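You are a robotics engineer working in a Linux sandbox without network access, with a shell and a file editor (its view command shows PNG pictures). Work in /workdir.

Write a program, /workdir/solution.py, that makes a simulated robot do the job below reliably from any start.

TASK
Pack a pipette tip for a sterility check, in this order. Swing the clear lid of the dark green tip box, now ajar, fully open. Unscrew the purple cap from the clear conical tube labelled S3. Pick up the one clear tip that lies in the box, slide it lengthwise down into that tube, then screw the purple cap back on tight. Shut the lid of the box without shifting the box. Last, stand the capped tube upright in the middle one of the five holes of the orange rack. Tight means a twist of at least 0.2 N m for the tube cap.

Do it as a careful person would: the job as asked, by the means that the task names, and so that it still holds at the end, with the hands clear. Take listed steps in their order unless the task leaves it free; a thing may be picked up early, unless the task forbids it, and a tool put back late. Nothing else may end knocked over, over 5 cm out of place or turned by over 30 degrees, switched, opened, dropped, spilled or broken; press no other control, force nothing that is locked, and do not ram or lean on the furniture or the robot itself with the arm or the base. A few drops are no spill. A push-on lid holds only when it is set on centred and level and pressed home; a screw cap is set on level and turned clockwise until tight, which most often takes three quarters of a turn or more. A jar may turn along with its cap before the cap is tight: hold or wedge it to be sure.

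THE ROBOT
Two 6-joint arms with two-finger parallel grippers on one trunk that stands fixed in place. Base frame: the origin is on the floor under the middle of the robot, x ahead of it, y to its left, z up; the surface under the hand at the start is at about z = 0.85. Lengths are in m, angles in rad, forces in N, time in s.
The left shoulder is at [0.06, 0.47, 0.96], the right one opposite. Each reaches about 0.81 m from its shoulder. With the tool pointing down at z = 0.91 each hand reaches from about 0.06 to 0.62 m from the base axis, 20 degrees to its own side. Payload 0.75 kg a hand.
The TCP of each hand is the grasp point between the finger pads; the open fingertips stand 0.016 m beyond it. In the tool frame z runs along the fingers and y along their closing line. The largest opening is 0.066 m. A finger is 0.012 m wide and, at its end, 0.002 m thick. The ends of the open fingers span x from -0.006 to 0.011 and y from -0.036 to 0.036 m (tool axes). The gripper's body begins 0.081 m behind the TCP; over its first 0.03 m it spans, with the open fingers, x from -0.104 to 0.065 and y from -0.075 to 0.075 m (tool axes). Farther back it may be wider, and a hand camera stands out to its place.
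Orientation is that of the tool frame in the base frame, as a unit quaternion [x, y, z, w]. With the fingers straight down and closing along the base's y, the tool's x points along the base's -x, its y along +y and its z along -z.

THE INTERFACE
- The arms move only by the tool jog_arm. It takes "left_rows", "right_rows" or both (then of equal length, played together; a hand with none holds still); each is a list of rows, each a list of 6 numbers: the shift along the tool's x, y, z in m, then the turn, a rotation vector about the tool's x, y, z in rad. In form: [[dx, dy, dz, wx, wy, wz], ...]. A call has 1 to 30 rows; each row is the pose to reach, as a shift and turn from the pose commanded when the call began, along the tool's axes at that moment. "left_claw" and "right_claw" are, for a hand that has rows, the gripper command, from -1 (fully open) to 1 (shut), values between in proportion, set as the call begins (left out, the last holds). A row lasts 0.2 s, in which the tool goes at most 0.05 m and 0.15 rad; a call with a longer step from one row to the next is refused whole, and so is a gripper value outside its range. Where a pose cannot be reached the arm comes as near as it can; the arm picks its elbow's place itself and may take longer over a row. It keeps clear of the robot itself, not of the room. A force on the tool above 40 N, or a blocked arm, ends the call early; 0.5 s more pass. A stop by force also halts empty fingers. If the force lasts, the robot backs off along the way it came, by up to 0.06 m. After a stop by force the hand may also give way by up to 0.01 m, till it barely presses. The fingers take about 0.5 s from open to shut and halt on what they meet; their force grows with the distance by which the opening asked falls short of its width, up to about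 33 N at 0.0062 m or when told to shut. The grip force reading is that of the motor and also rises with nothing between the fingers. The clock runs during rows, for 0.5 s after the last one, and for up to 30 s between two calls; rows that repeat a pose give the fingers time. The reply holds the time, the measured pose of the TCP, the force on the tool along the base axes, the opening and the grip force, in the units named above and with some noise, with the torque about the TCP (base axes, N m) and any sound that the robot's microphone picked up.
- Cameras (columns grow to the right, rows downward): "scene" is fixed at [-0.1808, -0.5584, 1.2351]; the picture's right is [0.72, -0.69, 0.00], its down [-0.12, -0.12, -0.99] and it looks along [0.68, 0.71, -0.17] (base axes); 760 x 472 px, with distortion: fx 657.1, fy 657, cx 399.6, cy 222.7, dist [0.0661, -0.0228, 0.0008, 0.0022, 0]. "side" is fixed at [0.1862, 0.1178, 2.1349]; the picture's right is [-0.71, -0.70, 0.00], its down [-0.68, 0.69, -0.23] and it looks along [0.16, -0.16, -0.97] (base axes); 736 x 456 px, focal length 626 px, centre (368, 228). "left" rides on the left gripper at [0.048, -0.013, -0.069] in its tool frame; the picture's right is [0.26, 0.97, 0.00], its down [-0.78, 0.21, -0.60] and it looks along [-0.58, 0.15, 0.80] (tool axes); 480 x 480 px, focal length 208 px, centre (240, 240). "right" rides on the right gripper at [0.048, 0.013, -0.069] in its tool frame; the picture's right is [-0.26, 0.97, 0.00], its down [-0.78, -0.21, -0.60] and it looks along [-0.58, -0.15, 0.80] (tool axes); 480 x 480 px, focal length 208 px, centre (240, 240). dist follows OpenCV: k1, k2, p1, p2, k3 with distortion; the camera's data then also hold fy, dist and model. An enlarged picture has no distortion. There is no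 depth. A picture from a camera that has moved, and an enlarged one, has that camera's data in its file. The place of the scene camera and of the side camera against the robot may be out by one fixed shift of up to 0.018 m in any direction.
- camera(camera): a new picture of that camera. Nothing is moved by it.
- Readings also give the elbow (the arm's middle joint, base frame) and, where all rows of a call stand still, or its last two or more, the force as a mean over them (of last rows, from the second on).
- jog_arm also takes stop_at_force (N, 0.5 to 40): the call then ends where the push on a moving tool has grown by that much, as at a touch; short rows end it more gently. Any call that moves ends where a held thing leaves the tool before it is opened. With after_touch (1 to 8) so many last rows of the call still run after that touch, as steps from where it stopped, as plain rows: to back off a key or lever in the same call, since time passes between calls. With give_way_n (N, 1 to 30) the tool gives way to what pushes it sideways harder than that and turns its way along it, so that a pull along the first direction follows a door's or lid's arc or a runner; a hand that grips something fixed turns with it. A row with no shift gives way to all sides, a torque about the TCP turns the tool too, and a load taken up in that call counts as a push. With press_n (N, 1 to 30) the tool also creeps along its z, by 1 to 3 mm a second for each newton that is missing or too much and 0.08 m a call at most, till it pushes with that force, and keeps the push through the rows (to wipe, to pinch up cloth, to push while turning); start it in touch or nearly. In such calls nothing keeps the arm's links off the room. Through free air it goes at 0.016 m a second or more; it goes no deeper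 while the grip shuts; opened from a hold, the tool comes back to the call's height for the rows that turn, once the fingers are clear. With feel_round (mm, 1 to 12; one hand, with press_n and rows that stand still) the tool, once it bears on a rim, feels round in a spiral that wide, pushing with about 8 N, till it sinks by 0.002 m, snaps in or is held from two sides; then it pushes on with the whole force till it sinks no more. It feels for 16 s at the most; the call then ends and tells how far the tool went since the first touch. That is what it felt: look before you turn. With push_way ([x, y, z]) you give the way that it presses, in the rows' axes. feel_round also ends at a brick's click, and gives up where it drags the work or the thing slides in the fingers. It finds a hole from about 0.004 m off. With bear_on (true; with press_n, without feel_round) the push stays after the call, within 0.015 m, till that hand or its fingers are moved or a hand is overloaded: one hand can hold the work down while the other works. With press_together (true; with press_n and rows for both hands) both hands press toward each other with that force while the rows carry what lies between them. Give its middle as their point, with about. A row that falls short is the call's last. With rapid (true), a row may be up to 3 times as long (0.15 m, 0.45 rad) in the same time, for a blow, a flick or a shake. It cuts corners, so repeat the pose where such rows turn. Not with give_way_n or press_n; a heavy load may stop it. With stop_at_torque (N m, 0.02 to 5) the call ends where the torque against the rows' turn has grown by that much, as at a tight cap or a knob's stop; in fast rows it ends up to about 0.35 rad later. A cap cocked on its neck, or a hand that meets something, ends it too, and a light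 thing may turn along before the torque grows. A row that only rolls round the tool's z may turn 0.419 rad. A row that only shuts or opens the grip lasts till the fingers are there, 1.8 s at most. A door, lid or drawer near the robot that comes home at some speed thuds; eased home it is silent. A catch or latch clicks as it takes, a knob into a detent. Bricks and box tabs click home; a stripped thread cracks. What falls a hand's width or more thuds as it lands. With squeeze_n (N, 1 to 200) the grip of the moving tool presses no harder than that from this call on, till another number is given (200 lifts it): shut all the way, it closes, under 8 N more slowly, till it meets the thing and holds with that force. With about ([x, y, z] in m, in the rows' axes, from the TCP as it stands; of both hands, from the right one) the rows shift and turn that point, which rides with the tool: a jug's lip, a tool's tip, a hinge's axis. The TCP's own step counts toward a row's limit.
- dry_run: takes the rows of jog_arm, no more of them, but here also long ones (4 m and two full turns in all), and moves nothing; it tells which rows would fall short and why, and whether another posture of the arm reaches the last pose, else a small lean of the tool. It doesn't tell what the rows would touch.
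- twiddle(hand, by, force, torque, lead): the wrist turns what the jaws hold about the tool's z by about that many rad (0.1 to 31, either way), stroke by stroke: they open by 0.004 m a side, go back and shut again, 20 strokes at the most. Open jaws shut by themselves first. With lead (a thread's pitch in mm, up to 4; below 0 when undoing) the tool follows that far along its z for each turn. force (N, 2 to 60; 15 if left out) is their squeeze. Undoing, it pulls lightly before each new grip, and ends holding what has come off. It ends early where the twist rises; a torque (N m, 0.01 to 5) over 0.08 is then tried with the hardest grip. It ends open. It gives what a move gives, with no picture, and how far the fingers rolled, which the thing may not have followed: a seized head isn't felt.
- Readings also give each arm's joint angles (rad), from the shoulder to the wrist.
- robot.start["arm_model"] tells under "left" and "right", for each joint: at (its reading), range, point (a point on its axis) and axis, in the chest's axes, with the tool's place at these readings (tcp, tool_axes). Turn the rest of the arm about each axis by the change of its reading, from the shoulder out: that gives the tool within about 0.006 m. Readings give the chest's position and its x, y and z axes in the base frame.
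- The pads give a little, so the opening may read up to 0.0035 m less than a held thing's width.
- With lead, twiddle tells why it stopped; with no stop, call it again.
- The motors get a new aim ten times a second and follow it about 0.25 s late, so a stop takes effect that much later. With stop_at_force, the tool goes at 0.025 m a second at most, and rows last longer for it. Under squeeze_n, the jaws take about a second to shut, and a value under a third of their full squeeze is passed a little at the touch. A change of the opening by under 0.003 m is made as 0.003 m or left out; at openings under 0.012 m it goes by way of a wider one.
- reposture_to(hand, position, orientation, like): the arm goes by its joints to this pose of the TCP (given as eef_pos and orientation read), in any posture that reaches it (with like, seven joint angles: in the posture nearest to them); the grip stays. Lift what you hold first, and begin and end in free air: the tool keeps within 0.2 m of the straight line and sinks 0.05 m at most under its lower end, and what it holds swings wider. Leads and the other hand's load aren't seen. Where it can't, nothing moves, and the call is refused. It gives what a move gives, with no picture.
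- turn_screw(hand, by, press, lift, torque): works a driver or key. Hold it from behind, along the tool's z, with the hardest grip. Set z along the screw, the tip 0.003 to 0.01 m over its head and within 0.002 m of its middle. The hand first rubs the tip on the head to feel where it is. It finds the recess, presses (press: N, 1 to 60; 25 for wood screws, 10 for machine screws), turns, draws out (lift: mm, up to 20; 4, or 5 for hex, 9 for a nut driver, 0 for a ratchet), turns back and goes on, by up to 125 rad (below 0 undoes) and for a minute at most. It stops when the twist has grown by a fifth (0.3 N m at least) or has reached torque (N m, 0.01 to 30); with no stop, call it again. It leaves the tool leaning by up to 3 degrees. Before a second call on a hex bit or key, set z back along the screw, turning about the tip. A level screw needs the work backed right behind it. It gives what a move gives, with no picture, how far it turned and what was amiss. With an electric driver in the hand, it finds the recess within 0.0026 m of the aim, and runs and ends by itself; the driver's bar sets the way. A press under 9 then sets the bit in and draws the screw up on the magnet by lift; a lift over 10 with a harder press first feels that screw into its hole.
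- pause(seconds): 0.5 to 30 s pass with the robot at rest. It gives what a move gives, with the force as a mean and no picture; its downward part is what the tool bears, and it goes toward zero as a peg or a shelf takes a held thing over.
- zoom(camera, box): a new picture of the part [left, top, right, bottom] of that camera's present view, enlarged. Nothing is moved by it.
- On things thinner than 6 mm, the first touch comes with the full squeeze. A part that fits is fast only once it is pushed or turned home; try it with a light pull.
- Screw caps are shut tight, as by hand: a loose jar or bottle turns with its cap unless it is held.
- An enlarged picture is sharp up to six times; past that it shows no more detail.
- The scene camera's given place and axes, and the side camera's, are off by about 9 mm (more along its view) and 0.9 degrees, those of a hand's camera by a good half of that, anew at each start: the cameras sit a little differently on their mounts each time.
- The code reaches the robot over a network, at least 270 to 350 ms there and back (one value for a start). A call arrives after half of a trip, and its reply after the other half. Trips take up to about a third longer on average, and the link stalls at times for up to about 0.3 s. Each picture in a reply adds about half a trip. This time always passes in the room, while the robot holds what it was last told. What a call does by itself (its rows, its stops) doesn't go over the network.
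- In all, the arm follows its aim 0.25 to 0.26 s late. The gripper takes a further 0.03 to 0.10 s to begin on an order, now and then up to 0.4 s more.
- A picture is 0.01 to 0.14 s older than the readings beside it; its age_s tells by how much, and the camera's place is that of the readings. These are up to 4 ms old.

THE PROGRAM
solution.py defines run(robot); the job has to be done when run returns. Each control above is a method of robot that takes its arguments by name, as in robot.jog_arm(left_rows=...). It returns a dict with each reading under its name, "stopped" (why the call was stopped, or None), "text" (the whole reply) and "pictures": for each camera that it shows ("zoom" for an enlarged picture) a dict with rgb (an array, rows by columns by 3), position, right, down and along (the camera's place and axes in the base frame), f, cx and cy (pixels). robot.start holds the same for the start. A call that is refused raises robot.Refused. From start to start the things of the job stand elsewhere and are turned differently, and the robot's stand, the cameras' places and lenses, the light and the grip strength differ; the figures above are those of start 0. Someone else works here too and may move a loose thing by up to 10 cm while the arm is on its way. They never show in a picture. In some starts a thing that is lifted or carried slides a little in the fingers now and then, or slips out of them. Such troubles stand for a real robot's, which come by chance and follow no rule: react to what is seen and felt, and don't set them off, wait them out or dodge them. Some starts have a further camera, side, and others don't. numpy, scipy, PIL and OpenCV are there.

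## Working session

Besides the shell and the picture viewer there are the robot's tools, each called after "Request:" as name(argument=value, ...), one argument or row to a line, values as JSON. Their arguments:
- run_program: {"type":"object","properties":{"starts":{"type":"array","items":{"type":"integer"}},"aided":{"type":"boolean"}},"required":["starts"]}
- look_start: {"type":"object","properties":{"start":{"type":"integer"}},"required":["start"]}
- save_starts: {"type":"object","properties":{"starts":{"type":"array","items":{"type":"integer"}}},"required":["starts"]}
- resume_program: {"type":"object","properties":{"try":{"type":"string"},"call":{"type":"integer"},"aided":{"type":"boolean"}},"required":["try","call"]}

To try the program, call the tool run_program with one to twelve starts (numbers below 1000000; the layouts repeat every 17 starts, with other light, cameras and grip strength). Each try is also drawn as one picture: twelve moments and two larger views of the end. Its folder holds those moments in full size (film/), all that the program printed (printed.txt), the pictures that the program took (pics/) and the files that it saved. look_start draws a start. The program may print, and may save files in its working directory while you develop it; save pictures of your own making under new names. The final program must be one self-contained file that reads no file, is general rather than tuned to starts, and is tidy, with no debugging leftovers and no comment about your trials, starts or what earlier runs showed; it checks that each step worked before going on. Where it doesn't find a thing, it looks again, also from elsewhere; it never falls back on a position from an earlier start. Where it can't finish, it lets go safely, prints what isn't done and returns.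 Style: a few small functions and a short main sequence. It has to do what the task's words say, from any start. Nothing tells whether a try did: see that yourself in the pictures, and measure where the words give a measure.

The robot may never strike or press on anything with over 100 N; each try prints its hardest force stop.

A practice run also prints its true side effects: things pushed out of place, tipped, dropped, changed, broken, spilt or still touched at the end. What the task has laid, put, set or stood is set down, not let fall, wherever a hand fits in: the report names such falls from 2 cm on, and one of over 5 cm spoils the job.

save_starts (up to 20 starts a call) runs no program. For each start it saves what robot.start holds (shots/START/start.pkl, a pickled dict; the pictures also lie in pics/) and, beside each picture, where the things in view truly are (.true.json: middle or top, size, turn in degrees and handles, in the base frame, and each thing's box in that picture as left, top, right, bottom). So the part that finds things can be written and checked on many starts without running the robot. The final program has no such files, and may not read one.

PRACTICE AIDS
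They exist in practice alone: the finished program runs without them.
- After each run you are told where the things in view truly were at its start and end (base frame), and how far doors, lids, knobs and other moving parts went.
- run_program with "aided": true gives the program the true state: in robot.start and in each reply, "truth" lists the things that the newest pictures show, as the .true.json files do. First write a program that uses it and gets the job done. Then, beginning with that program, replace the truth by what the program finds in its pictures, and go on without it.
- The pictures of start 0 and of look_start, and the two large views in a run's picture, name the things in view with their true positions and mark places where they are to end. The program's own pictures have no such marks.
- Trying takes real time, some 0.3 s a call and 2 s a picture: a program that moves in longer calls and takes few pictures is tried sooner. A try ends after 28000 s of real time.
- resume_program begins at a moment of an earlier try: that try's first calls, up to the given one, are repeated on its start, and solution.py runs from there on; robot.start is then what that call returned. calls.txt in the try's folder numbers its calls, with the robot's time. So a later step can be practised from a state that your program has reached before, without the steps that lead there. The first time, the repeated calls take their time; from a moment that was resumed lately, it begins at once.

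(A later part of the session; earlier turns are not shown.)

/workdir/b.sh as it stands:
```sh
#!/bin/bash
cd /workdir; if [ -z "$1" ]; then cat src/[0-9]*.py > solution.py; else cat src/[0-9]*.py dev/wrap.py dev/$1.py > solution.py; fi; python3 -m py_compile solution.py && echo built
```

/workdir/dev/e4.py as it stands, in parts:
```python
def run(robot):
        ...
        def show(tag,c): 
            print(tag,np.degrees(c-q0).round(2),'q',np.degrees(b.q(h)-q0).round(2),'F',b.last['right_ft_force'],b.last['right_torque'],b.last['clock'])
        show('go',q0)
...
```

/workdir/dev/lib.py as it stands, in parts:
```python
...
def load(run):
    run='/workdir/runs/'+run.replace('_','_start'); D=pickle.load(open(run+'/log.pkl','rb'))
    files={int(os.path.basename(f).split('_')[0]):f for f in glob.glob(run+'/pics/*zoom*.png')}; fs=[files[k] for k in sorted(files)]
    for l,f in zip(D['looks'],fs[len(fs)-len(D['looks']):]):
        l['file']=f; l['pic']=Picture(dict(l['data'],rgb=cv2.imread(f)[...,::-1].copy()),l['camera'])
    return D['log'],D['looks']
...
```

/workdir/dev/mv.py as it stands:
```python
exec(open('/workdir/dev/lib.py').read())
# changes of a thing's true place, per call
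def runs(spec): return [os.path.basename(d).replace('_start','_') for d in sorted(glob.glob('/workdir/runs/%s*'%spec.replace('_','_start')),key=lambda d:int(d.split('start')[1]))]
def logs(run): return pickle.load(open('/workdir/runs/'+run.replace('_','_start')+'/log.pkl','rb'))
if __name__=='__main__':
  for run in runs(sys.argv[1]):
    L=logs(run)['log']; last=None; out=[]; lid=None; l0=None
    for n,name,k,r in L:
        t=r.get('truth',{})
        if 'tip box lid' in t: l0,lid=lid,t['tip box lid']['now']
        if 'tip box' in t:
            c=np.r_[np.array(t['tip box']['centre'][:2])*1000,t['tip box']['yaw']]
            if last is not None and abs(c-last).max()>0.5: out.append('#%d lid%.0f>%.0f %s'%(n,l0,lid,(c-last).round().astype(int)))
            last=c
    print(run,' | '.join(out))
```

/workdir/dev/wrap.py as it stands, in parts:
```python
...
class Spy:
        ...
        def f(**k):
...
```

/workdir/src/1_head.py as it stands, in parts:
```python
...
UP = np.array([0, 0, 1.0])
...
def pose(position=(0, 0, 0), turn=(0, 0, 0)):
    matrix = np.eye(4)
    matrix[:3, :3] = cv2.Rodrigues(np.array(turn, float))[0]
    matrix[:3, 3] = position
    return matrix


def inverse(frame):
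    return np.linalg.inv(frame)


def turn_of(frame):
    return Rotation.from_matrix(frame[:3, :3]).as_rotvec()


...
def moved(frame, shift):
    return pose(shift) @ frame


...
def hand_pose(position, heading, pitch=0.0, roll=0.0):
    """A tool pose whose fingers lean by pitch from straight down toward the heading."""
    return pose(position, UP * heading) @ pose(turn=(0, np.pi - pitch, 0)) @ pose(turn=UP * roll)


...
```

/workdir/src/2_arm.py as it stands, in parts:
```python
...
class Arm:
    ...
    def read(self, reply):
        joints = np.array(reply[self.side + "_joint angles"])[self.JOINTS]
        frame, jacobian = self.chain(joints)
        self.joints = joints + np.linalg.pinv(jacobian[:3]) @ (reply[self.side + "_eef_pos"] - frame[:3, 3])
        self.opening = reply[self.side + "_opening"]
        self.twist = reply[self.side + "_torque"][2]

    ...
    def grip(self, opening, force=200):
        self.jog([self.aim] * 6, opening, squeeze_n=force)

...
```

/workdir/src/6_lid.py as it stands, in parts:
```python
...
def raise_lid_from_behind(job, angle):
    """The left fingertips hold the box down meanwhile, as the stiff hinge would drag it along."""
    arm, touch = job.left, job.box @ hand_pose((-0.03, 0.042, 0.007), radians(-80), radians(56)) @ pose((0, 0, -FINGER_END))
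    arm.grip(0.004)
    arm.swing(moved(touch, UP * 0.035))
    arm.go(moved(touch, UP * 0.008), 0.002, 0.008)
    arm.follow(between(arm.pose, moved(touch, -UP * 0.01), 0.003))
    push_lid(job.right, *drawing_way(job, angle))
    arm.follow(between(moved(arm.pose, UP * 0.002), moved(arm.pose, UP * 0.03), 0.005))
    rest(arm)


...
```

```bash
cd /workdir && python3 - <<'E'
exec(open('/workdir/dev/mv.py').read().split("if __name__")[0])
L=logs('024_424')['log']
for i,(n,name,k,r) in enumerate(L):
    if name=='refused': print(n,{a:(np.round(b[:2],3) if 'rows' in a else b) for a,b in k.items()},r)
print([m[0] for m in pickle.load(open('runs/024_start424/marks.pkl','rb'))][:10])
# largest first rows in normal runs
for spec in ('018','023'):
  big=[]
  for run in runs(spec):
    for n,name,k,r in logs(run)['log']:
        for s in('left_rows','right_rows'):
            if s in k:
                rows=np.vstack([np.zeros(6),k[s]]); P=[pose(x[:3],x[3:]) for x in rows]
                d=[inverse(a)@b for a,b in zip(P,P[1:])]
                rot=max(np.linalg.norm(turn_of(x)) for x in d); sh=max(np.linalg.norm(x[:3,3]) for x in d)
                big.append((rot,sh,run,n,s[0],int(np.argmax([np.linalg.norm(turn_of(x)) for x in d])),len(d),np.round(max((turn_of(x) for x in d),key=np.linalg.norm),3)))
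  for b in sorted(big,key=lambda b:-b[0])[:8]: print(np.round(b[:2],3),b[2:])
  for b in sorted(big,key=lambda b:-b[1])[:3]: print(np.round(b[:2],3),b[2:])
E
```

```text
117 {'left_rows': array([[-0.053,  0.002, -0.034, -0.016, -0.059,  0.026],
       [-0.061,  0.003, -0.039, -0.016, -0.059,  0.026]])} {'why': 'row 1 steps farther than a row can; nothing moved'}
[0, 2, 2, 2, 2, 2, 2, 2, 2, 2]
[0.123 0.001] ('018_285', 136, 'r', 0, 9, array([ 0.001,  0.   , -0.123]))
[0.123 0.003] ('018_403', 155, 'r', 0, 9, array([-0.002, -0.001, -0.123]))
[0.122 0.002] ('018_405', 145, 'r', 0, 9, array([ 0.001, -0.001, -0.122]))
[0.122 0.002] ('018_401', 150, 'r', 0, 9, array([ 0.003, -0.002, -0.122]))
[0.122 0.001] ('018_201', 137, 'r', 0, 9, array([-0.   ,  0.001, -0.122]))
[0.122 0.002] ('018_410', 142, 'r', 0, 9, array([-0.001,  0.002, -0.122]))
[0.122 0.003] ('018_201', 145, 'r', 0, 9, array([ 0.001,  0.   , -0.122]))
[0.122 0.001] ('018_306', 131, 'r', 0, 9, array([ 0.001, -0.001, -0.122]))
[0.031 0.032] ('018_405', 222, 'r', 0, 8, array([-0.017,  0.017,  0.019]))
[0.026 0.031] ('018_405', 206, 'r', 0, 8, array([ 0.019, -0.017,  0.005]))
[0.031 0.031] ('018_409', 291, 'l', 0, 6, array([ 0.007,  0.026, -0.014]))
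[0.125 0.003] ('023_418', 151, 'r', 0, 9, array([-0.001, -0.001, -0.125]))
[0.124 0.002] ('023_419', 137, 'r', 0, 9, array([-0.001,  0.001, -0.124]))
[0.123 0.002] ('023_420', 130, 'r', 0, 9, array([ 0.001, -0.001, -0.123]))
[0.123 0.002] ('023_422', 130, 'r', 0, 9, array([ 0.001,  0.002, -0.123]))
[0.123 0.001] ('023_421', 133, 'r', 0, 9, array([-0.   ,  0.   , -0.123]))
[0.123 0.003] ('023_405', 144, 'r', 0, 9, array([ 0.002, -0.001, -0.123]))
[0.123 0.002] ('023_419', 148, 'r', 0, 9, array([ 0.001, -0.001, -0.123]))
[0.122 0.001] ('023_421', 140, 'r', 0, 9, array([ 0.002,  0.002, -0.122]))
[0.03  0.033] ('023_422', 338, 'l', 2, 6, array([ 0.002,  0.03 , -0.002]))
[0.034 0.033] ('023_201', 323, 'r', 0, 6, array([ 0.01 , -0.031, -0.009]))
[0.034 0.033] ('023_422', 320, 'r', 0, 6, array([ 0.01 , -0.03 , -0.012]))
```

```bash
cd /workdir && python3 - <<'E'
p='src/6_lid.py'; s=open(p).read()
s=s.replace('''hand_pose((-0.03, 0.042, 0.007), radians(-80)''','''hand_pose((-0.026, 0.042, 0.007), radians(-80)''').replace('''    arm.grip(0.004)
''','''    arm.grip(0.03)
''').replace("moved(touch, -UP * 0.01), 0.003","moved(touch, (0.001, -0.002, -0.01)), 0.003")
open(p,'w').write(s)
E
./b.sh x5; grep -n "def raise_lid_from_behind" -A 12 src/6_lid.py
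```

```text
built
59:def raise_lid_from_behind(job, angle):
60-    """The left fingertips hold the box down meanwhile, as the stiff hinge would drag it along."""
61-    arm, touch = job.left, job.box @ hand_pose((-0.026, 0.042, 0.007), radians(-80), radians(56)) @ pose((0, 0, -FINGER_END))
62-    arm.grip(0.03)
63-    arm.swing(moved(touch, UP * 0.035))
64-    arm.go(moved(touch, UP * 0.008), 0.002, 0.008)
65-    arm.follow(between(arm.pose, moved(touch, (0.001, -0.002, -0.01)), 0.003))
66-    push_lid(job.right, *drawing_way(job, angle))
67-    arm.follow(between(moved(arm.pose, UP * 0.002), moved(arm.pose, UP * 0.03), 0.005))
68-    rest(arm)
69-
70-
71-def shut_lid(job):
```

Request:
run_program(
  starts=[456,473,448,443,447,445,446,442,441,440,444,449],
)

```text
start 456: the program ran to its end; ended at 767 s after 429 calls; force stops 0; side effects: none; picture: runs/025_start456/film.png
truly, at the start (base frame, m): tip box lid middle [0.537, -0.05, 0.972], turned to 29.8 degrees (shut 0.0, open 115.0); sample tube middle [0.397, 0.027, 0.906], turned 141.0 degrees; fresh pipette tip middle [0.499, -0.094, 0.943], turned 8.0 degrees; tube rack hole 3 top [0.563, 0.21, 0.854], turned -90.0 degrees; tube cap middle [0.397, 0.027, 0.96], turned 141.0 degrees; tip box middle [0.52, -0.05, 0.895], turned -90.0 degrees; tube rack middle [0.563, 0.21, 0.877], turned -90.0 degrees; pipette plunger middle [0.69, -0.35, 1.096], slid to -0.0 (shut 0.0, open 0.014); hand pipette middle [0.69, -0.35, 0.985], turned -90.0 degrees
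truly, at the end (base frame, m): tip box lid middle [0.521, -0.05, 0.95], turned to -0.0 degrees (shut 0.0, open 115.0); sample tube middle [0.562, 0.209, 0.91], turned 168.0 degrees; fresh pipette tip middle [0.561, 0.207, 0.904], turned 70.0 degrees; tube rack hole 3 top [0.563, 0.21, 0.854], turned -90.0 degrees; tube cap middle [0.562, 0.209, 0.965], turned -59.0 degrees; pipette plunger middle [0.69, -0.35, 1.096], slid to -0.0 (shut 0.0, open 0.014); tube rack middle [0.563, 0.21, 0.877], turned -90.0 degrees; hand pipette middle [0.69, -0.35, 0.985], turned -90.0 degrees
truly, parts that move: tip box lid turns from 0 (shut) to 115 (open) degrees: 29.8 at the start, -0 to 115 on the way, -0 at the end; pipette plunger slides from 0 (shut) to 14 (open) mm: -0 at the start, -0 to -0 on the way, -0 at the end; tip drawer slides from 0 (shut) to 380 (open) mm: 0 at the start, 0 to 0 on the way, 0 at the end; tube drawer slides from 0 (shut) to 380 (open) mm: 0 at the start, 0 to 0 on the way, 0 at the end
box again [0.2 0.1 0.1]
=77 =97 =131 =187 empty False swing -2.0 =247 poke [ 0.9  1.2 -1.3] shift [ 1.4 -5.8] poke [ 0.5  0.9 -0.4] shift [-0.2 -0.2] poke [ 0.6  0.6 -0.1] shift [-1. -1.] poke [ 0.4 -0.3 -4.2] tight 10 0.29
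=313 =321 =365 rack [0.99 0.08] [158.9 298.4   3.6]
depth 1 [ 0.9  0.2 -8. ]
rack [0.87 0.08] [-0.3  1.5  0.2]
=425

start 473: the program ran to its end; ended at 747 s after 416 calls; force stops 0; side effects: none; picture: runs/025_start473/film.png
truly, at the start (base frame, m): tip box lid middle [0.537, -0.05, 0.972], turned to 29.8 degrees (shut 0.0, open 115.0); sample tube middle [0.397, 0.027, 0.906], turned 141.0 degrees; fresh pipette tip middle [0.499, -0.094, 0.943], turned 8.0 degrees; tube rack hole 3 top [0.563, 0.21, 0.854], turned -90.0 degrees; tube cap middle [0.397, 0.027, 0.96], turned 141.0 degrees; tip box middle [0.52, -0.05, 0.895], turned -90.0 degrees; tube rack middle [0.563, 0.21, 0.877], turned -90.0 degrees
truly, at the end (base frame, m): tip box lid middle [0.522, -0.048, 0.95], turned to -0.0 degrees (shut 0.0, open 115.0); sample tube middle [0.563, 0.211, 0.91], turned 177.0 degrees; fresh pipette tip middle [0.564, 0.208, 0.904], turned 73.0 degrees; tube rack hole 3 top [0.563, 0.21, 0.854], turned -90.0 degrees; tube cap middle [0.563, 0.211, 0.965], turned -60.0 degrees; pipette plunger middle [0.69, -0.35, 1.096], slid to -0.0 (shut 0.0, open 0.014); tube rack middle [0.563, 0.21, 0.877], turned -90.0 degrees; hand pipette middle [0.69, -0.35, 0.985], turned -90.0 degrees
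truly, parts that move: tip box lid turns from 0 (shut) to 115 (open) degrees: 29.8 at the start, -0 to 115 on the way, -0 at the end; pipette plunger slides from 0 (shut) to 14 (open) mm: -0 at the start, -0 to -0 on the way, -0 at the end; tip drawer slides from 0 (shut) to 380 (open) mm: 0 at the start, 0 to 0 on the way, 0 at the end; tube drawer slides from 0 (shut) to 380 (open) mm: 0 at the start, 0 to 0 on the way, 0 at the end
box again [0.2 0.2 0.3]
=61 =82 =115 =179 empty False swing -2.5 =239 poke [ 0.4  0.4 -1.2] shift [ 2.2 -3.4] poke [0.7 1.5 0. ] shift [-0.6 -1.4] poke [ 0.2 -0.4 -4.5] tight 10 0.27
=298 =306 =353 rack [0.81 0.12] [158.9 294.8   3.5]
depth 0 [ 1.2  0.4 -7.9]
rack [0.72 0.13] [-0.9 -0.2  0.4]
=412

start 448: the program ran to its end; ended at 718 s after 406 calls; force stops 0; side effects: none; picture: runs/025_start448/film.png
truly, at the start (base frame, m): tip box lid middle [0.437, -0.15, 0.972], turned to 29.8 degrees (shut 0.0, open 115.0); sample tube middle [0.274, -0.096, 0.906], turned 167.0 degrees; fresh pipette tip middle [0.399, -0.194, 0.943], turned 8.0 degrees; tube rack hole 3 top [0.463, 0.11, 0.854], turned -90.0 degrees; tube cap middle [0.274, -0.096, 0.96], turned 167.0 degrees; tip box middle [0.42, -0.15, 0.895], turned -90.0 degrees; pipette plunger middle [0.59, -0.45, 1.096], slid to -0.0 (shut 0.0, open 0.014); hand pipette middle [0.59, -0.45, 0.985], turned -90.0 degrees; dispensing stand middle [0.41, 0.725, 0.98], turned -90.0 degrees; sample pot cap middle [0.569, -0.096, 0.901], turned -90.0 degrees; sample pot middle [0.569, -0.096, 0.877], turned -90.0 degrees; pipette stand middle [0.59, -0.45, 0.959], turned -90.0 degrees
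truly, at the end (base frame, m): tip box lid middle [0.42, -0.151, 0.95], turned to -0.0 degrees (shut 0.0, open 115.0); sample tube middle [0.465, 0.109, 0.91], turned -164.0 degrees; fresh pipette tip middle [0.463, 0.11, 0.904], turned 61.0 degrees; tube rack hole 3 top [0.464, 0.109, 0.854], turned -90.0 degrees; pipette plunger middle [0.59, -0.45, 1.096], slid to -0.0 (shut 0.0, open 0.014); hand pipette middle [0.59, -0.45, 0.985], turned -90.0 degrees; tip box middle [0.42, -0.151, 0.895], turned -91.0 degrees; tube cap middle [0.465, 0.109, 0.965], turned -33.0 degrees; pipette stand middle [0.59, -0.45, 0.959], turned -90.0 degrees
truly, parts that move: tip box lid turns from 0 (shut) to 115 (open) degrees: 29.8 at the start, -0 to 115 on the way, -0 at the end; pipette plunger slides from 0 (shut) to 14 (open) mm: -0 at the start, -0 to -0 on the way, -0 at the end; tip drawer slides from 0 (shut) to 380 (open) mm: 0 at the start, 0 to 0 on the way, 0 at the end
box again [-0.  -0.4  0.2]
=74 =95 =114 =172 empty False swing -2.0 =231 poke [ 0.6  0.8 -1.3] shift [ 2.6 -3.4] poke [1.5 1.3 0.1] shift [-1.8 -1. ] poke [ 0.8  1.5 -0.7] shift [-1.4 -1. ] poke [ 0.5 -0.5 -4.4] tight 10 0.29
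=288 =296 =340 rack [0.78 0.11] [186.1 208.1   2.2]
depth 1 [-0.4 -0.5 -6.8]
rack [0.76 0.14] [-1.8  0.2  0.5]
=402

start 443: the program ran to its end; ended at 671 s after 380 calls; force stops 0; side effects: none; picture: runs/025_start443/film.png
truly, at the start (base frame, m): tip box lid middle [0.487, -0.15, 0.972], turned to 29.8 degrees (shut 0.0, open 115.0); sample tube middle [0.325, -0.061, 0.906], turned 28.0 degrees; fresh pipette tip middle [0.449, -0.194, 0.943], turned 8.0 degrees; tube rack hole 3 top [0.513, 0.11, 0.854], turned -90.0 degrees; tube cap middle [0.325, -0.061, 0.96], turned 28.0 degrees; tip box middle [0.47, -0.15, 0.895], turned -90.0 degrees; tube rack middle [0.513, 0.11, 0.877], turned -90.0 degrees; pipette plunger middle [0.64, -0.45, 1.096], slid to -0.0 (shut 0.0, open 0.014); glass vial middle [0.67, 0.07, 0.943], turned -62.0 degrees; glass vial middle [0.67, 0.054, 0.943], turned -75.0 degrees; glass vial middle [0.67, 0.086, 0.943], turned -99.0 degrees; glass vial middle [0.67, 0.037, 0.943], turned -88.0 degrees; glass vial middle [0.67, 0.102, 0.943], turned -86.0 degrees; glass vial middle [0.67, 0.021, 0.943], turned -101.0 degrees; sample pot cap middle [0.619, -0.096, 0.901], turned -90.0 degrees; glass vial middle [0.67, 0.118, 0.943], turned -73.0 degrees
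truly, at the end (base frame, m): tip box lid middle [0.469, -0.15, 0.95], turned to -0.0 degrees (shut 0.0, open 115.0); sample tube middle [0.514, 0.109, 0.91], turned 70.0 degrees; fresh pipette tip middle [0.516, 0.111, 0.904], turned 61.0 degrees; tube rack hole 3 top [0.513, 0.11, 0.854], turned -90.0 degrees; pipette plunger middle [0.64, -0.45, 1.096], slid to -0.0 (shut 0.0, open 0.014); hand pipette middle [0.64, -0.45, 0.985], turned -90.0 degrees; tube cap middle [0.514, 0.109, 0.964], turned 152.0 degrees; tip box middle [0.47, -0.15, 0.895], turned -91.0 degrees
truly, parts that move: tip box lid turns from 0 (shut) to 115 (open) degrees: 29.8 at the start, -0 to 115 on the way, -0 at the end; pipette plunger slides from 0 (shut) to 14 (open) mm: -0 at the start, -0 to -0 on the way, -0 at the end; tip drawer slides from 0 (shut) to 380 (open) mm: 0 at the start, 0 to 0 on the way, 0 at the end
box again [-0.1  0.5  0.1]
=71 =91 =114 =173 empty False swing -2.0 =232 poke [ 1.4  1.  -1.3] shift [ 1.4 -4.6] poke [-0.1 -0.3 -4.5] tight 11 0.27
=280 =288 =335 rack [0.78 0.11] [191.8 172.    3.8]
depth 0 [ 0.5 -0.8 -7.9]
rack [0.69 0.14] [-1.6  1.2  0.1]
=376

start 447: the program ran to its end; ended at 733 s after 396 calls; force stops 0; side effects: none; picture: runs/025_start447/film.png
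truly, at the start (base frame, m): tip box lid middle [0.487, -0.15, 0.972], turned to 29.8 degrees (shut 0.0, open 115.0); sample tube middle [0.378, -0.077, 0.906], turned 87.0 degrees; fresh pipette tip middle [0.449, -0.194, 0.943], turned 8.0 degrees; tube rack hole 3 top [0.513, 0.11, 0.854], turned -90.0 degrees; tube cap middle [0.378, -0.077, 0.96], turned 87.0 degrees; tip box middle [0.47, -0.15, 0.895], turned -90.0 degrees; tube rack middle [0.513, 0.11, 0.877], turned -90.0 degrees; pipette plunger middle [0.64, -0.45, 1.096], slid to -0.0 (shut 0.0, open 0.014); hand pipette middle [0.64, -0.45, 0.985], turned -90.0 degrees; sample pot cap middle [0.619, -0.096, 0.901], turned -90.0 degrees; glass vial middle [0.67, 0.07, 0.943], turned -62.0 degrees; glass vial middle [0.67, 0.053, 0.943], turned -75.0 degrees; glass vial middle [0.67, 0.086, 0.943], turned -99.0 degrees; glass vial middle [0.67, 0.037, 0.943], turned -88.0 degrees; glass vial middle [0.67, 0.102, 0.943], turned -86.0 degrees; glass vial middle [0.67, 0.021, 0.943], turned -101.0 degrees
truly, at the end (base frame, m): tip box lid middle [0.468, -0.151, 0.95], turned to -0.0 degrees (shut 0.0, open 115.0); sample tube middle [0.513, 0.111, 0.91], turned 115.0 degrees; fresh pipette tip middle [0.515, 0.114, 0.904], turned 56.0 degrees; tube rack hole 3 top [0.513, 0.11, 0.854], turned -90.0 degrees; pipette plunger middle [0.64, -0.45, 1.096], slid to -0.0 (shut 0.0, open 0.014); hand pipette middle [0.64, -0.45, 0.985], turned -90.0 degrees; tip box middle [0.469, -0.151, 0.895], turned -91.0 degrees; tube cap middle [0.513, 0.111, 0.965], turned -119.0 degrees
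truly, parts that move: tip box lid turns from 0 (shut) to 115 (open) degrees: 29.8 at the start, -0 to 115 on the way, -0 at the end; pipette plunger slides from 0 (shut) to 14 (open) mm: -0 at the start, -0 to -0 on the way, -0 at the end; tip drawer slides from 0 (shut) to 380 (open) mm: 0 at the start, 0 to 0 on the way, 0 at the end
box again [-0.   0.3  0.3]
=64 =84 =119 =174 empty False swing -10.5 =234 poke [ 0.8  0.  -1. ] shift [ 1.8 -4.6] poke [ 0.4  0.1 -4.7] tight 10 0.27
=283 =291 =334 rack [0.72 0.11] [175.4 185.    1.9]
depth 0 [-1.4 -0.2 -9.3]
rack [0.68 0.13] [-1.1 -0.7  0.7]
=392

start 445: the program ran to its end; ended at 695 s after 376 calls; force stops 0; side effects: none; picture: runs/025_start445/film.png
truly, at the start (base frame, m): tip box lid middle [0.437, -0.2, 0.972], turned to 29.8 degrees (shut 0.0, open 115.0); sample tube middle [0.306, -0.045, 0.906], turned 123.0 degrees; fresh pipette tip middle [0.399, -0.244, 0.943], turned 8.0 degrees; tube rack hole 3 top [0.463, 0.06, 0.854], turned -90.0 degrees; tube cap middle [0.306, -0.045, 0.96], turned 123.0 degrees; tip box middle [0.42, -0.2, 0.895], turned -90.0 degrees; dispensing stand middle [0.41, 0.675, 0.98], turned -90.0 degrees; sample pot cap middle [0.569, -0.146, 0.901], turned -90.0 degrees; sample pot middle [0.569, -0.146, 0.877], turned -90.0 degrees; glass vial middle [0.62, -0.061, 0.943], turned -77.0 degrees; tube rack middle [0.463, 0.06, 0.877], turned -90.0 degrees; glass vial middle [0.62, -0.045, 0.943], turned -64.0 degrees; glass vial middle [0.62, -0.029, 0.943], turned -101.0 degrees; glass vial middle [0.62, -0.013, 0.943], turned -88.0 degrees; carboy cap middle [0.705, 0.667, 1.034], turned -90.0 degrees; glass vial middle [0.62, 0.003, 0.943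], turned -75.0 degrees
truly, at the end (base frame, m): tip box lid middle [0.421, -0.201, 0.95], turned to -0.0 degrees (shut 0.0, open 115.0); sample tube middle [0.461, 0.059, 0.911], turned 154.0 degrees; fresh pipette tip middle [0.462, 0.062, 0.904], turned 60.0 degrees; tube rack hole 3 top [0.463, 0.06, 0.854], turned -90.0 degrees; pipette plunger middle [0.59, -0.5, 1.096], slid to -0.0 (shut 0.0, open 0.014); tip box middle [0.422, -0.201, 0.895], turned -90.0 degrees; hand pipette middle [0.59, -0.5, 0.985], turned -90.0 degrees; dispensing stand middle [0.41, 0.675, 0.98], turned -90.0 degrees; pipette stand middle [0.59, -0.5, 0.959], turned -90.0 degrees; tube cap middle [0.461, 0.059, 0.965], turned -88.0 degrees
truly, parts that move: tip box lid turns from 0 (shut) to 115 (open) degrees: 29.8 at the start, -0 to 115 on the way, -0 at the end; pipette plunger slides from 0 (shut) to 14 (open) mm: -0 at the start, -0 to -0 on the way, -0 at the end
box again [ 0.2 -0.6 -0.3]
=67 =87 =120 =175 empty False swing -0.5 =233 poke [ 1.3  1.4 -1.2] shift [ 2.2 -3.4] poke [-0.5 -0.7 -4.4] tight 10 0.26
=282 =290 =334 rack [0.99 0.1 ] [171.3 105.8   0.4]
depth 1 [ 0.3 -0.5 -8.8]
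rack [0.86 0.09] [1.2 0.3 0.5]
=372

start 446: the program ran to its end; ended at 724 s after 393 calls; force stops 0; side effects: none; picture: runs/025_start446/film.png
truly, at the start (base frame, m): tip box lid middle [0.437, -0.2, 0.972], turned to 29.8 degrees (shut 0.0, open 115.0); sample tube middle [0.322, -0.029, 0.906], turned -161.0 degrees; fresh pipette tip middle [0.399, -0.244, 0.943], turned 8.0 degrees; tube cap middle [0.322, -0.029, 0.96], turned -161.0 degrees; tip box middle [0.42, -0.2, 0.895], turned -90.0 degrees; dispensing stand middle [0.41, 0.675, 0.98], turned -90.0 degrees; sample pot cap middle [0.569, -0.146, 0.901], turned -90.0 degrees; sample pot middle [0.569, -0.146, 0.877], turned -90.0 degrees; hand pipette middle [0.59, -0.5, 0.985], turned -90.0 degrees; glass vial middle [0.62, -0.061, 0.943], turned -77.0 degrees; tube rack middle [0.463, 0.06, 0.877], turned -90.0 degrees; carboy cap middle [0.704, 0.667, 1.034], turned -90.0 degrees
truly, at the end (base frame, m): tip box lid middle [0.418, -0.2, 0.95], turned to -0.0 degrees (shut 0.0, open 115.0); sample tube middle [0.461, 0.059, 0.91], turned -150.0 degrees; fresh pipette tip middle [0.463, 0.062, 0.904], turned 42.0 degrees; tube rack hole 3 top [0.463, 0.06, 0.854], turned -90.0 degrees; pipette plunger middle [0.59, -0.5, 1.096], slid to -0.0 (shut 0.0, open 0.014); hand pipette middle [0.59, -0.5, 0.985], turned -90.0 degrees; tip box middle [0.419, -0.2, 0.895], turned -90.0 degrees; tube cap middle [0.461, 0.059, 0.964], turned -39.0 degrees; pipette stand middle [0.59, -0.5, 0.959], turned -90.0 degrees; dispensing stand middle [0.41, 0.675, 0.98], turned -90.0 degrees
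truly, parts that move: tip box lid turns from 0 (shut) to 115 (open) degrees: 29.8 at the start, -0 to 115 on the way, -0 at the end; pipette plunger slides from 0 (shut) to 14 (open) mm: -0 at the start, -0 to -0 on the way, -0 at the end
box again [ 0.2 -0.   0.4]
=64 =84 =118 =175 empty False swing -2.5 =235 poke [-0.1  0.  -0.6] shift [ 2.2 -3.8] poke [ 0.9  1.1 -0.1] shift [-0.2 -0.2] poke [ 0.8  1.1 -0.5] shift [-1. -1.] poke [ 0.4  0.  -4.6] tight 11 0.34
=296 =304 =351 rack [0.93 0.08] [177.1  93.5   3.8]
depth 0 [ 2.  -0.9 -4.9]
rack [0.87 0.1 ] [0.5 1.1 0.2]
=389

start 442: the program ran to its end; ended at 705 s after 392 calls; force stops 0; side effects: none; picture: runs/025_start442/film.png
truly, at the start (base frame, m): tip box lid middle [0.437, -0.15, 0.972], turned to 29.8 degrees (shut 0.0, open 115.0); sample tube middle [0.369, -0.018, 0.906], turned -96.0 degrees; fresh pipette tip middle [0.399, -0.194, 0.943], turned 8.0 degrees; tube rack hole 3 top [0.463, 0.11, 0.854], turned -90.0 degrees; tube cap middle [0.369, -0.018, 0.96], turned -96.0 degrees; tip box middle [0.42, -0.15, 0.895], turned -90.0 degrees; tube rack middle [0.463, 0.11, 0.877], turned -90.0 degrees; sample pot cap middle [0.569, -0.096, 0.901], turned -90.0 degrees; sample pot middle [0.569, -0.096, 0.877], turned -90.0 degrees; glass vial middle [0.62, 0.07, 0.943], turned -62.0 degrees; glass vial middle [0.62, 0.086, 0.943], turned -99.0 degrees; glass vial middle [0.62, 0.054, 0.943], turned -75.0 degrees; glass vial middle [0.62, 0.102, 0.943], turned -86.0 degrees; glass vial middle [0.62, 0.037, 0.943], turned -88.0 degrees; glass vial middle [0.62, 0.118, 0.943], turned -73.0 degrees; pipette plunger middle [0.59, -0.45, 1.096], slid to -0.0 (shut 0.0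, open 0.014)
truly, at the end (base frame, m): tip box lid middle [0.42, -0.15, 0.95], turned to -0.0 degrees (shut 0.0, open 115.0); sample tube middle [0.461, 0.109, 0.91], turned -75.0 degrees; fresh pipette tip middle [0.459, 0.109, 0.904], turned 45.0 degrees; tube rack hole 3 top [0.463, 0.11, 0.854], turned -90.0 degrees; pipette plunger middle [0.59, -0.45, 1.096], slid to -0.0 (shut 0.0, open 0.014); hand pipette middle [0.59, -0.45, 0.985], turned -90.0 degrees; tip box middle [0.421, -0.15, 0.895], turned -90.0 degrees; tube cap middle [0.461, 0.109, 0.964], turned 20.0 degrees; pipette stand middle [0.59, -0.45, 0.959], turned -90.0 degrees
truly, parts that move: tip box lid turns from 0 (shut) to 115 (open) degrees: 29.8 at the start, -0 to 115 on the way, -0 at the end; pipette plunger slides from 0 (shut) to 14 (open) mm: -0 at the start, -0 to -0 on the way, -0 at the end
box again [ 0.  -0.  -0.1]
=71 =91 =125 =181 empty False swing 0.0 =240 poke [ 0.2  0.2 -1.1] shift [ 2.6 -2.2] poke [-0.3  0.4 -0.2] shift [-1.8  8.6] poke [ 0.2 -0.1  0.2] shift [ 1.8 -9.4] poke [ 0.1  0.2 -4.7] tight 11 0.44
=302 =310 =354 rack [0.98 0.07] [175.  127.6   1.8]
depth 0 [ 0.2  1.  -7.9]
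rack [0.88 0.1 ] [1.4 1.9 0.4]
=388

start 441: the program ran to its end; ended at 698 s after 396 calls; force stops 0; side effects: none; picture: runs/025_start441/film.png
truly, at the start (base frame, m): tip box lid middle [0.437, -0.15, 0.972], turned to 29.8 degrees (shut 0.0, open 115.0); sample tube middle [0.356, -0.022, 0.906], turned 73.0 degrees; fresh pipette tip middle [0.399, -0.194, 0.943], turned 8.0 degrees; tube rack hole 3 top [0.463, 0.11, 0.854], turned -90.0 degrees; tip box middle [0.42, -0.15, 0.895], turned -90.0 degrees; tube cap middle [0.356, -0.022, 0.96], turned 73.0 degrees; pipette plunger middle [0.59, -0.45, 1.096], slid to -0.0 (shut 0.0, open 0.014); hand pipette middle [0.59, -0.45, 0.985], turned -90.0 degrees; sample pot cap middle [0.569, -0.096, 0.901], turned -90.0 degrees; dispensing stand middle [0.41, 0.725, 0.98], turned -90.0 degrees; sample pot middle [0.569, -0.096, 0.877], turned -90.0 degrees; pipette stand middle [0.59, -0.45, 0.959], turned -90.0 degrees
truly, at the end (base frame, m): tip box lid middle [0.419, -0.15, 0.95], turned to -0.0 degrees (shut 0.0, open 115.0); sample tube middle [0.464, 0.11, 0.91], turned 88.0 degrees; fresh pipette tip middle [0.462, 0.112, 0.904], turned 68.0 degrees; tube rack hole 3 top [0.463, 0.11, 0.854], turned -90.0 degrees; pipette plunger middle [0.59, -0.45, 1.096], slid to -0.0 (shut 0.0, open 0.014); hand pipette middle [0.59, -0.45, 0.985], turned -90.0 degrees; tip box middle [0.419, -0.15, 0.895], turned -91.0 degrees; tube cap middle [0.464, 0.11, 0.965], turned -140.0 degrees; pipette stand middle [0.59, -0.45, 0.959], turned -90.0 degrees
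truly, parts that move: tip box lid turns from 0 (shut) to 115 (open) degrees: 29.8 at the start, -0 to 115 on the way, -0 at the end; pipette plunger slides from 0 (shut) to 14 (open) mm: -0 at the start, -0 to -0 on the way, -0 at the end
box again [-0.2  0.1  0.1]
=71 =91 =127 =185 empty False swing -0.5 =245 poke [ 0.5 -0.2 -1.1] shift [ 1.  -4.6] poke [0.7 0.8 0.1] shift [-0.6 -0.6] poke [ 0.3  0.4 -4.4] tight 10 0.27
=305 =313 =356 rack [0.73 0.1 ] [169.5 130.6   1.3]
depth 0 [-0.9  0.  -8.7]
rack [0.63 0.1 ] [-1.8 -0.   1. ]
=392

start 440: the program ran to its end; ended at 686 s after 388 calls; force stops 0; side effects: none; picture: runs/025_start440/film.png
truly, at the start (base frame, m): tip box lid middle [0.437, -0.2, 0.972], turned to 29.8 degrees (shut 0.0, open 115.0); sample tube middle [0.279, -0.025, 0.906], turned -41.0 degrees; fresh pipette tip middle [0.399, -0.244, 0.943], turned 8.0 degrees; tube rack hole 3 top [0.463, 0.06, 0.854], turned -90.0 degrees; tube cap middle [0.279, -0.025, 0.96], turned -41.0 degrees; tip box middle [0.42, -0.2, 0.895], turned -90.0 degrees; dispensing stand middle [0.41, 0.675, 0.98], turned -90.0 degrees; sample pot cap middle [0.569, -0.146, 0.901], turned -90.0 degrees; sample pot middle [0.569, -0.146, 0.877], turned -90.0 degrees; hand pipette middle [0.59, -0.5, 0.985], turned -90.0 degrees; glass vial middle [0.62, -0.061, 0.943], turned -77.0 degrees; tube rack middle [0.463, 0.06, 0.877], turned -90.0 degrees
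truly, at the end (base frame, m): tip box lid middle [0.418, -0.2, 0.95], turned to -0.0 degrees (shut 0.0, open 115.0); sample tube middle [0.462, 0.059, 0.91], turned -19.0 degrees; fresh pipette tip middle [0.464, 0.062, 0.904], turned 65.0 degrees; tube rack hole 3 top [0.463, 0.06, 0.854], turned -90.0 degrees; pipette plunger middle [0.59, -0.5, 1.096], slid to -0.0 (shut 0.0, open 0.014); hand pipette middle [0.59, -0.5, 0.985], turned -90.0 degrees; tip box middle [0.419, -0.2, 0.895], turned -90.0 degrees; dispensing stand middle [0.41, 0.675, 0.98], turned -90.0 degrees; tube cap middle [0.462, 0.059, 0.965], turned 108.0 degrees; pipette stand middle [0.59, -0.5, 0.959], turned -90.0 degrees
truly, parts that move: tip box lid turns from 0 (shut) to 115 (open) degrees: 29.8 at the start, -0 to 115 on the way, -0 at the end; pipette plunger slides from 0 (shut) to 14 (open) mm: -0 at the start, -0 to -0 on the way, -0 at the end
box again [-0.1  0.1 -0. ]
=83 =110 =128 =186 empty False swing 0.0 =244 poke [ 1.3  0.  -1.5] shift [ 1.8 -1.4] poke [-0.3  0.6 -1.7] shift [ 5.  -7.4] poke [ 0.  -0.2 -4.2] tight 10 0.26
=295 =303 =349 rack [0.78 0.1 ] [182.6  89.9   2.3]
depth 0 [ -0.8   0.1 -11.3]
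rack [0.65 0.11] [0.3 1.4 0.2]
=384

start 444: the program ran to its end; ended at 691 s after 378 calls; force stops 0; side effects: none; picture: runs/025_start444/film.png
truly, at the start (base frame, m): tip box lid middle [0.437, -0.15, 0.972], turned to 29.8 degrees (shut 0.0, open 115.0); sample tube middle [0.46, -0.037, 0.906], turned 147.0 degrees; fresh pipette tip middle [0.399, -0.194, 0.943], turned 8.0 degrees; tube rack hole 3 top [0.463, 0.11, 0.854], turned -90.0 degrees; tube cap middle [0.46, -0.037, 0.96], turned 147.0 degrees; tip box middle [0.42, -0.15, 0.895], turned -90.0 degrees; tube rack middle [0.463, 0.11, 0.877], turned -90.0 degrees; glass vial middle [0.62, 0.086, 0.943], turned -99.0 degrees; glass vial middle [0.62, 0.07, 0.943], turned -62.0 degrees; glass vial middle [0.62, 0.102, 0.943], turned -86.0 degrees; glass vial middle [0.62, 0.054, 0.943], turned -75.0 degrees; glass vial middle [0.62, 0.118, 0.943], turned -73.0 degrees; glass vial middle [0.62, 0.037, 0.943], turned -88.0 degrees; glass vial middle [0.62, 0.135, 0.943], turned -110.0 degrees; glass vial middle [0.62, 0.021, 0.943], turned -101.0 degrees; sample pot cap middle [0.569, -0.096, 0.901], turned -90.0 degrees
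truly, at the end (base frame, m): tip box lid middle [0.417, -0.149, 0.95], turned to -0.0 degrees (shut 0.0, open 115.0); sample tube middle [0.463, 0.109, 0.91], turned 145.0 degrees; fresh pipette tip middle [0.467, 0.108, 0.904], turned 43.0 degrees; tube rack hole 3 top [0.463, 0.11, 0.854], turned -90.0 degrees; pipette plunger middle [0.59, -0.45, 1.096], slid to -0.0 (shut 0.0, open 0.014); hand pipette middle [0.59, -0.45, 0.985], turned -90.0 degrees; tip box middle [0.417, -0.149, 0.895], turned -91.0 degrees; tube cap middle [0.463, 0.109, 0.964], turned -108.0 degrees; pipette stand middle [0.59, -0.45, 0.959], turned -90.0 degrees
truly, parts that move: tip box lid turns from 0 (shut) to 115 (open) degrees: 29.8 at the start, -0 to 115 on the way, -0 at the end; pipette plunger slides from 0 (shut) to 14 (open) mm: -0 at the start, -0 to -0 on the way, -0 at the end; tip drawer slides from 0 (shut) to 380 (open) mm: 0 at the start, 0 to 0 on the way, 0 at the end
box again [-0.   0.2  0.3]
=64 =84 =116 =174 empty False swing -3.0000000000000004 =232 poke [ 1.4  0.4 -0.8] shift [ 1.  -3.8] poke [ 0.2 -0.1 -4.1] tight 11 0.35
=284 =292 =338 rack [0.83 0.1 ] [177.6 145.1   3.1]
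depth 0 [-1.5  0.2 -9.2]
rack [0.76 0.13] [-0.9  0.7  0.5]
=374

start 449: the program ran to its end; ended at 681 s after 372 calls; force stops 0; side effects: none; picture: runs/025_start449/film.png
truly, at the start (base frame, m): tip box lid middle [0.437, -0.15, 0.972], turned to 29.8 degrees (shut 0.0, open 115.0); sample tube middle [0.296, -0.028, 0.906], turned 105.0 degrees; fresh pipette tip middle [0.399, -0.194, 0.943], turned 8.0 degrees; tube cap middle [0.296, -0.028, 0.96], turned 105.0 degrees; tip box middle [0.42, -0.15, 0.895], turned -90.0 degrees; pipette plunger middle [0.59, -0.45, 1.096], slid to -0.0 (shut 0.0, open 0.014); dispensing stand middle [0.41, 0.725, 0.98], turned -90.0 degrees; hand pipette middle [0.59, -0.45, 0.985], turned -90.0 degrees; sample pot cap middle [0.569, -0.096, 0.901], turned -90.0 degrees; sample pot middle [0.569, -0.096, 0.877], turned -90.0 degrees
truly, at the end (base frame, m): tip box lid middle [0.419, -0.15, 0.95], turned to -0.0 degrees (shut 0.0, open 115.0); sample tube middle [0.464, 0.111, 0.91], turned 132.0 degrees; fresh pipette tip middle [0.464, 0.109, 0.904], turned 61.0 degrees; tube rack hole 3 top [0.463, 0.11, 0.854], turned -90.0 degrees; pipette plunger middle [0.59, -0.45, 1.096], slid to -0.0 (shut 0.0, open 0.014); hand pipette middle [0.59, -0.45, 0.985], turned -90.0 degrees; tip box middle [0.419, -0.15, 0.895], turned -90.0 degrees; tube cap middle [0.464, 0.111, 0.965], turned -104.0 degrees; pipette stand middle [0.59, -0.45, 0.959], turned -90.0 degrees
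truly, parts that move: tip box lid turns from 0 (shut) to 115 (open) degrees: 29.8 at the start, -0 to 115 on the way, -0 at the end; pipette plunger slides from 0 (shut) to 14 (open) mm: -0 at the start, -0 to -0 on the way, -0 at the end; tip drawer slides from 0 (shut) to 380 (open) mm: 0 at the start, 0 to 0 on the way, 0 at the end
box again [-0.5  0.4  0.7]
=76 =96 =113 =167 empty False swing -3.5 =226 poke [ 0.8  0.4 -1.5] shift [ 1.8 -4.6] poke [ 0.4 -0.4 -4.4] tight 10 0.28
=276 =284 =327 rack [0.85 0.15] [174.6 136.3   3.7]
depth 2 [ 0.5 -1.8 -8.7]
rack [0.78 0.19] [-1.4 -0.8 -1.9]
=368
```

```bash
cd /workdir && cat > dev/t33.py <<'E'
exec(open('/workdir/dev/mv.py').read().split("if __name__")[0])
for run in runs(sys.argv[1]):
    L=[x for x in logs(run)['log'] if x[1]!='follow' and x[1]!='refused']
    ck=pickle.load(open('/workdir/runs/%s/ck_screw_cap_on.pkl'%run.replace('_','_start'),'rb'))['n']; c0=pickle.load(open('/workdir/runs/%s/ck_pack_tip.pkl'%run.replace('_','_start'),'rb'))['n']
    out=[]
    for i,(n,name,k,r) in enumerate(L):
        if c0<n<ck and 'right_rows' in k and 0.4<k['right_rows'][-1][5]<0.7:
            prev=[x for x in L[:i] if 'right_joint angles' in x[3]][-1][3]
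            out.append('%+.2f/%+.2f(%d,%.0f)'%(r['right_torque'][2],r['left_torque'][2],np.degrees(r['right_joint angles'][6]-prev['right_joint angles'][6]),r['right_gripper_force']))
    print(run,' '.join(out[-6:]))
E
python3 dev/t33.py 025; cat dev/t26.py | head -20
```

```text
025_440 +0.14/+0.09(31,34) +0.08/+0.00(31,33) +0.10/-0.01(31,33) +0.10/-0.08(32,32) +0.10/-0.08(31,33) +0.34/-0.18(30,33)
025_441 +0.06/+0.02(31,32) +0.07/-0.01(31,32) +0.06/+0.00(31,32) +0.10/-0.02(32,32) +0.06/+0.01(31,32) +0.35/-0.18(30,32)
025_442 +0.11/+0.05(31,33) +0.07/+0.02(32,34) +0.04/+0.03(32,33) +0.04/+0.02(32,32) +0.26/-0.24(31,33) +0.46/-0.42(30,33)
025_443 +0.10/-0.04(31,33) +0.04/+0.03(31,34) +0.08/-0.02(31,33) +0.08/+0.09(32,33) +0.14/-0.03(31,33) +0.34/-0.20(31,32)
025_444 +0.07/+0.04(31,33) +0.04/+0.07(31,33) +0.04/+0.07(32,33) +0.09/+0.06(32,33) +0.24/-0.23(31,33) +0.35/-0.36(30,33)
025_445 +0.09/-0.01(31,33) +0.10/-0.05(31,33) +0.06/-0.04(31,33) +0.05/-0.03(31,33) +0.06/-0.03(32,33) +0.30/-0.21(30,33)
025_446 +0.08/-0.01(31,33) +0.12/-0.08(32,33) +0.08/-0.03(31,33) +0.07/+0.11(32,33) +0.37/-0.13(30,33) +0.46/-0.22(30,33)
025_447 +0.04/+0.01(32,33) +0.06/+0.02(32,33) +0.03/-0.04(31,33) +0.00/-0.05(32,32) +0.04/+0.03(32,33) +0.32/-0.21(30,33)
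025_448 +0.08/+0.02(31,32) +0.06/-0.02(32,33) +0.06/+0.04(31,33) +0.08/+0.00(32,33) -0.02/-0.03(32,33) +0.39/-0.19(30,33)
025_449 +0.04/+0.02(31,32) +0.04/-0.01(31,32) +0.04/-0.01(31,32) +0.02/-0.01(31,32) +0.03/+0.06(32,32) +0.33/-0.23(30,32)
025_456 +0.06/+0.03(31,32) +0.09/-0.03(31,33) +0.11/+0.00(31,33) +0.10/-0.01(31,33) +0.06/+0.05(32,33) +0.37/-0.22(30,34)
025_473 +0.12/+0.04(31,32) +0.06/+0.02(31,33) +0.09/+0.08(32,33) +0.06/+0.05(31,33) +0.04/+0.00(31,33) +0.32/-0.22(30,33)
exec(open('/workdir/dev/mv.py').read().split("if __name__")[0])
ims=[]
for spec in sys.argv[1:]:
    run,a,b=spec.split(':'); L,looks=load(run); ls=[l for l in looks if l['tag'][-1]=='set_cap_on_tube'][int(a):int(b)]
    for l in ls:
        seat=apply(l['tool'],l['job']['seat_in_hand']); p=l['pic']; mask=purple(p.smooth)
        mouth,ms=fit_arc(p,~mask,seat+UP*.003,TUBE_RADIUS); cap,cs=fit_arc(p,mask,mouth+UP*CAP_HEIGHT,CAP_RADIUS)
        im=bgr(l); draw(im,p,circle(40)*TUBE_RADIUS+mouth,(0,255,0),True); draw(im,p,circle(40)*CAP_RADIUS+cap,(0,0,255),True)
        cv2.putText(im,run+' %s'%((mouth-cap)[:2]*1000).round(1),(4,40),0,0.7,(0,255,255),2)
        ims.append(cv2.resize(im,(400,400),interpolation=cv2.INTER_AREA))
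while len(ims)%4: ims.append(ims[0]*0)
cv2.imwrite('v/a.png',np.vstack([np.hstack(ims[i:i+4]) for i in range(0,len(ims),4)]))
```

```bash
cd /workdir && grep -l -i "crack\|strip" runs/*/printed.txt runs/*/calls.txt | head; python3 - <<'E'
exec(open('/workdir/dev/mv.py').read().split("if __name__")[0])
L=logs('017_112')['log']
print([r['truth']['tube cap'] for n,name,k,r in L if 'tube cap' in r.get('truth',{})][-1])
for spec in ['%03d'%i for i in range(5,26)]:
  for run in runs(spec):
    try: L=[x for x in logs(run)['log'] if x[1]!='follow' and x[1]!='refused']
    except Exception as e: continue
    seq=[(r['right_torque'][2]-r['left_torque'][2])/2 for n,name,k,r in L if 'right_rows' in k and 0.3<k['right_rows'][-1][5]<0.8 and r['right_opening']<0.037 and r['left_opening']<0.03]
    if sum(s>0.2 for s in seq)>=2 : print(run,np.round(seq[-6:],2))
for run in runs('025'):
    L=[x for x in logs(run)['log'] if x[1]!='follow' and x[1]!='refused']
    print(run,'undo',[ '%+.2f/%+.2f'%(r['right_torque'][2],r['left_torque'][2]) for n,name,k,r in L if 'right_rows' in k and -0.8<k['right_rows'][-1][5]<-0.6 and r['right_opening']<0.037 and r['left_opening']<0.03][:3])
E
```

```text
{'name': 'tube cap', 'centre': [0.463, 0.109, 0.964], 'size': [0.035, 0.035, 0.012], 'yaw': 94.0, 'tilt': 0, 'foot_top_z': [0.958, 0.97]}
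014_3 [0.01 0.02 0.03 0.02 0.22 0.47]
014_6 [0.02 0.1  0.06 0.   0.24 0.46]
014_7 [ 0.01  0.06 -0.02  0.04  0.22  0.42]
014_15 [0.04 0.06 0.05 0.04 0.24 0.36]
016_104 [ 0.06  0.06  0.06 -0.02  0.24  0.3 ]
016_110 [-0.    0.03  0.06 -0.02  0.22  0.45]
016_115 [ 0.    0.02  0.01 -0.03  0.22  0.26]
016_116 [0.03 0.03 0.04 0.02 0.24 0.36]
016_122 [0.02 0.01 0.14 0.24 0.2 ]
016_128 [ 0.    0.06 -0.   -0.01  0.22  0.42]
017_106 [ 0.    0.02 -0.    0.22  0.22  0.6 ]
017_112 [0.01 0.05 0.05 0.24 0.22 0.42]
017_348 [0.02 0.01 0.02 0.04 0.25 0.4 ]
018_306 [0.06 0.06 0.08 0.04 0.2  0.4 ]
018_404 [-0.02  0.    0.04  0.01  0.24  0.43]
018_407 [ 0.06  0.03 -0.02  0.22  0.24  0.29]
018_409 [ 0.04  0.04 -0.03  0.22  0.08  0.4 ]
023_405 [-0.02  0.02  0.01  0.03  0.25  0.44]
023_406 [0.07 0.06 0.05 0.03 0.22 0.41]
023_416 [ 0.08  0.04  0.04 -0.01  0.24  0.28]
025_442 [0.03 0.02 0.01 0.01 0.25 0.44]
025_444 [ 0.02 -0.02 -0.02  0.02  0.24  0.36]
025_446 [ 0.04  0.1   0.06 -0.02  0.25  0.34]
025_440 undo ['-0.10/+0.05', '-0.12/+0.09', '-0.10/+0.03']
025_441 undo ['-0.08/-0.07', '-0.05/-0.01', '-0.07/+0.00']
025_442 undo ['-0.35/+0.19', '-0.09/-0.06', '-0.07/-0.02']
025_443 undo ['-0.30/+0.29', '-0.07/+0.09', '-0.06/-0.03']
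025_444 undo ['-0.09/-0.01', '-0.09/-0.09', '-0.07/+0.00']
025_445 undo ['-0.15/+0.08', '-0.10/-0.01', '+0.00/-0.03']
025_446 undo ['-0.07/+0.05', '-0.10/-0.02', '-0.09/+0.05']
025_447 undo ['-0.06/+0.08', '-0.05/+0.00', '-0.05/+0.01']
025_448 undo ['-0.08/+0.00', '-0.08/+0.04', '-0.02/-0.01']
025_449 undo ['-0.08/+0.02', '-0.10/-0.01', '-0.07/-0.05']
025_456 undo ['-0.08/+0.08', '-0.08/+0.06', '-0.14/-0.01']
025_473 undo ['-0.07/-0.01', '-0.09/-0.01', '-0.09/-0.02']
```

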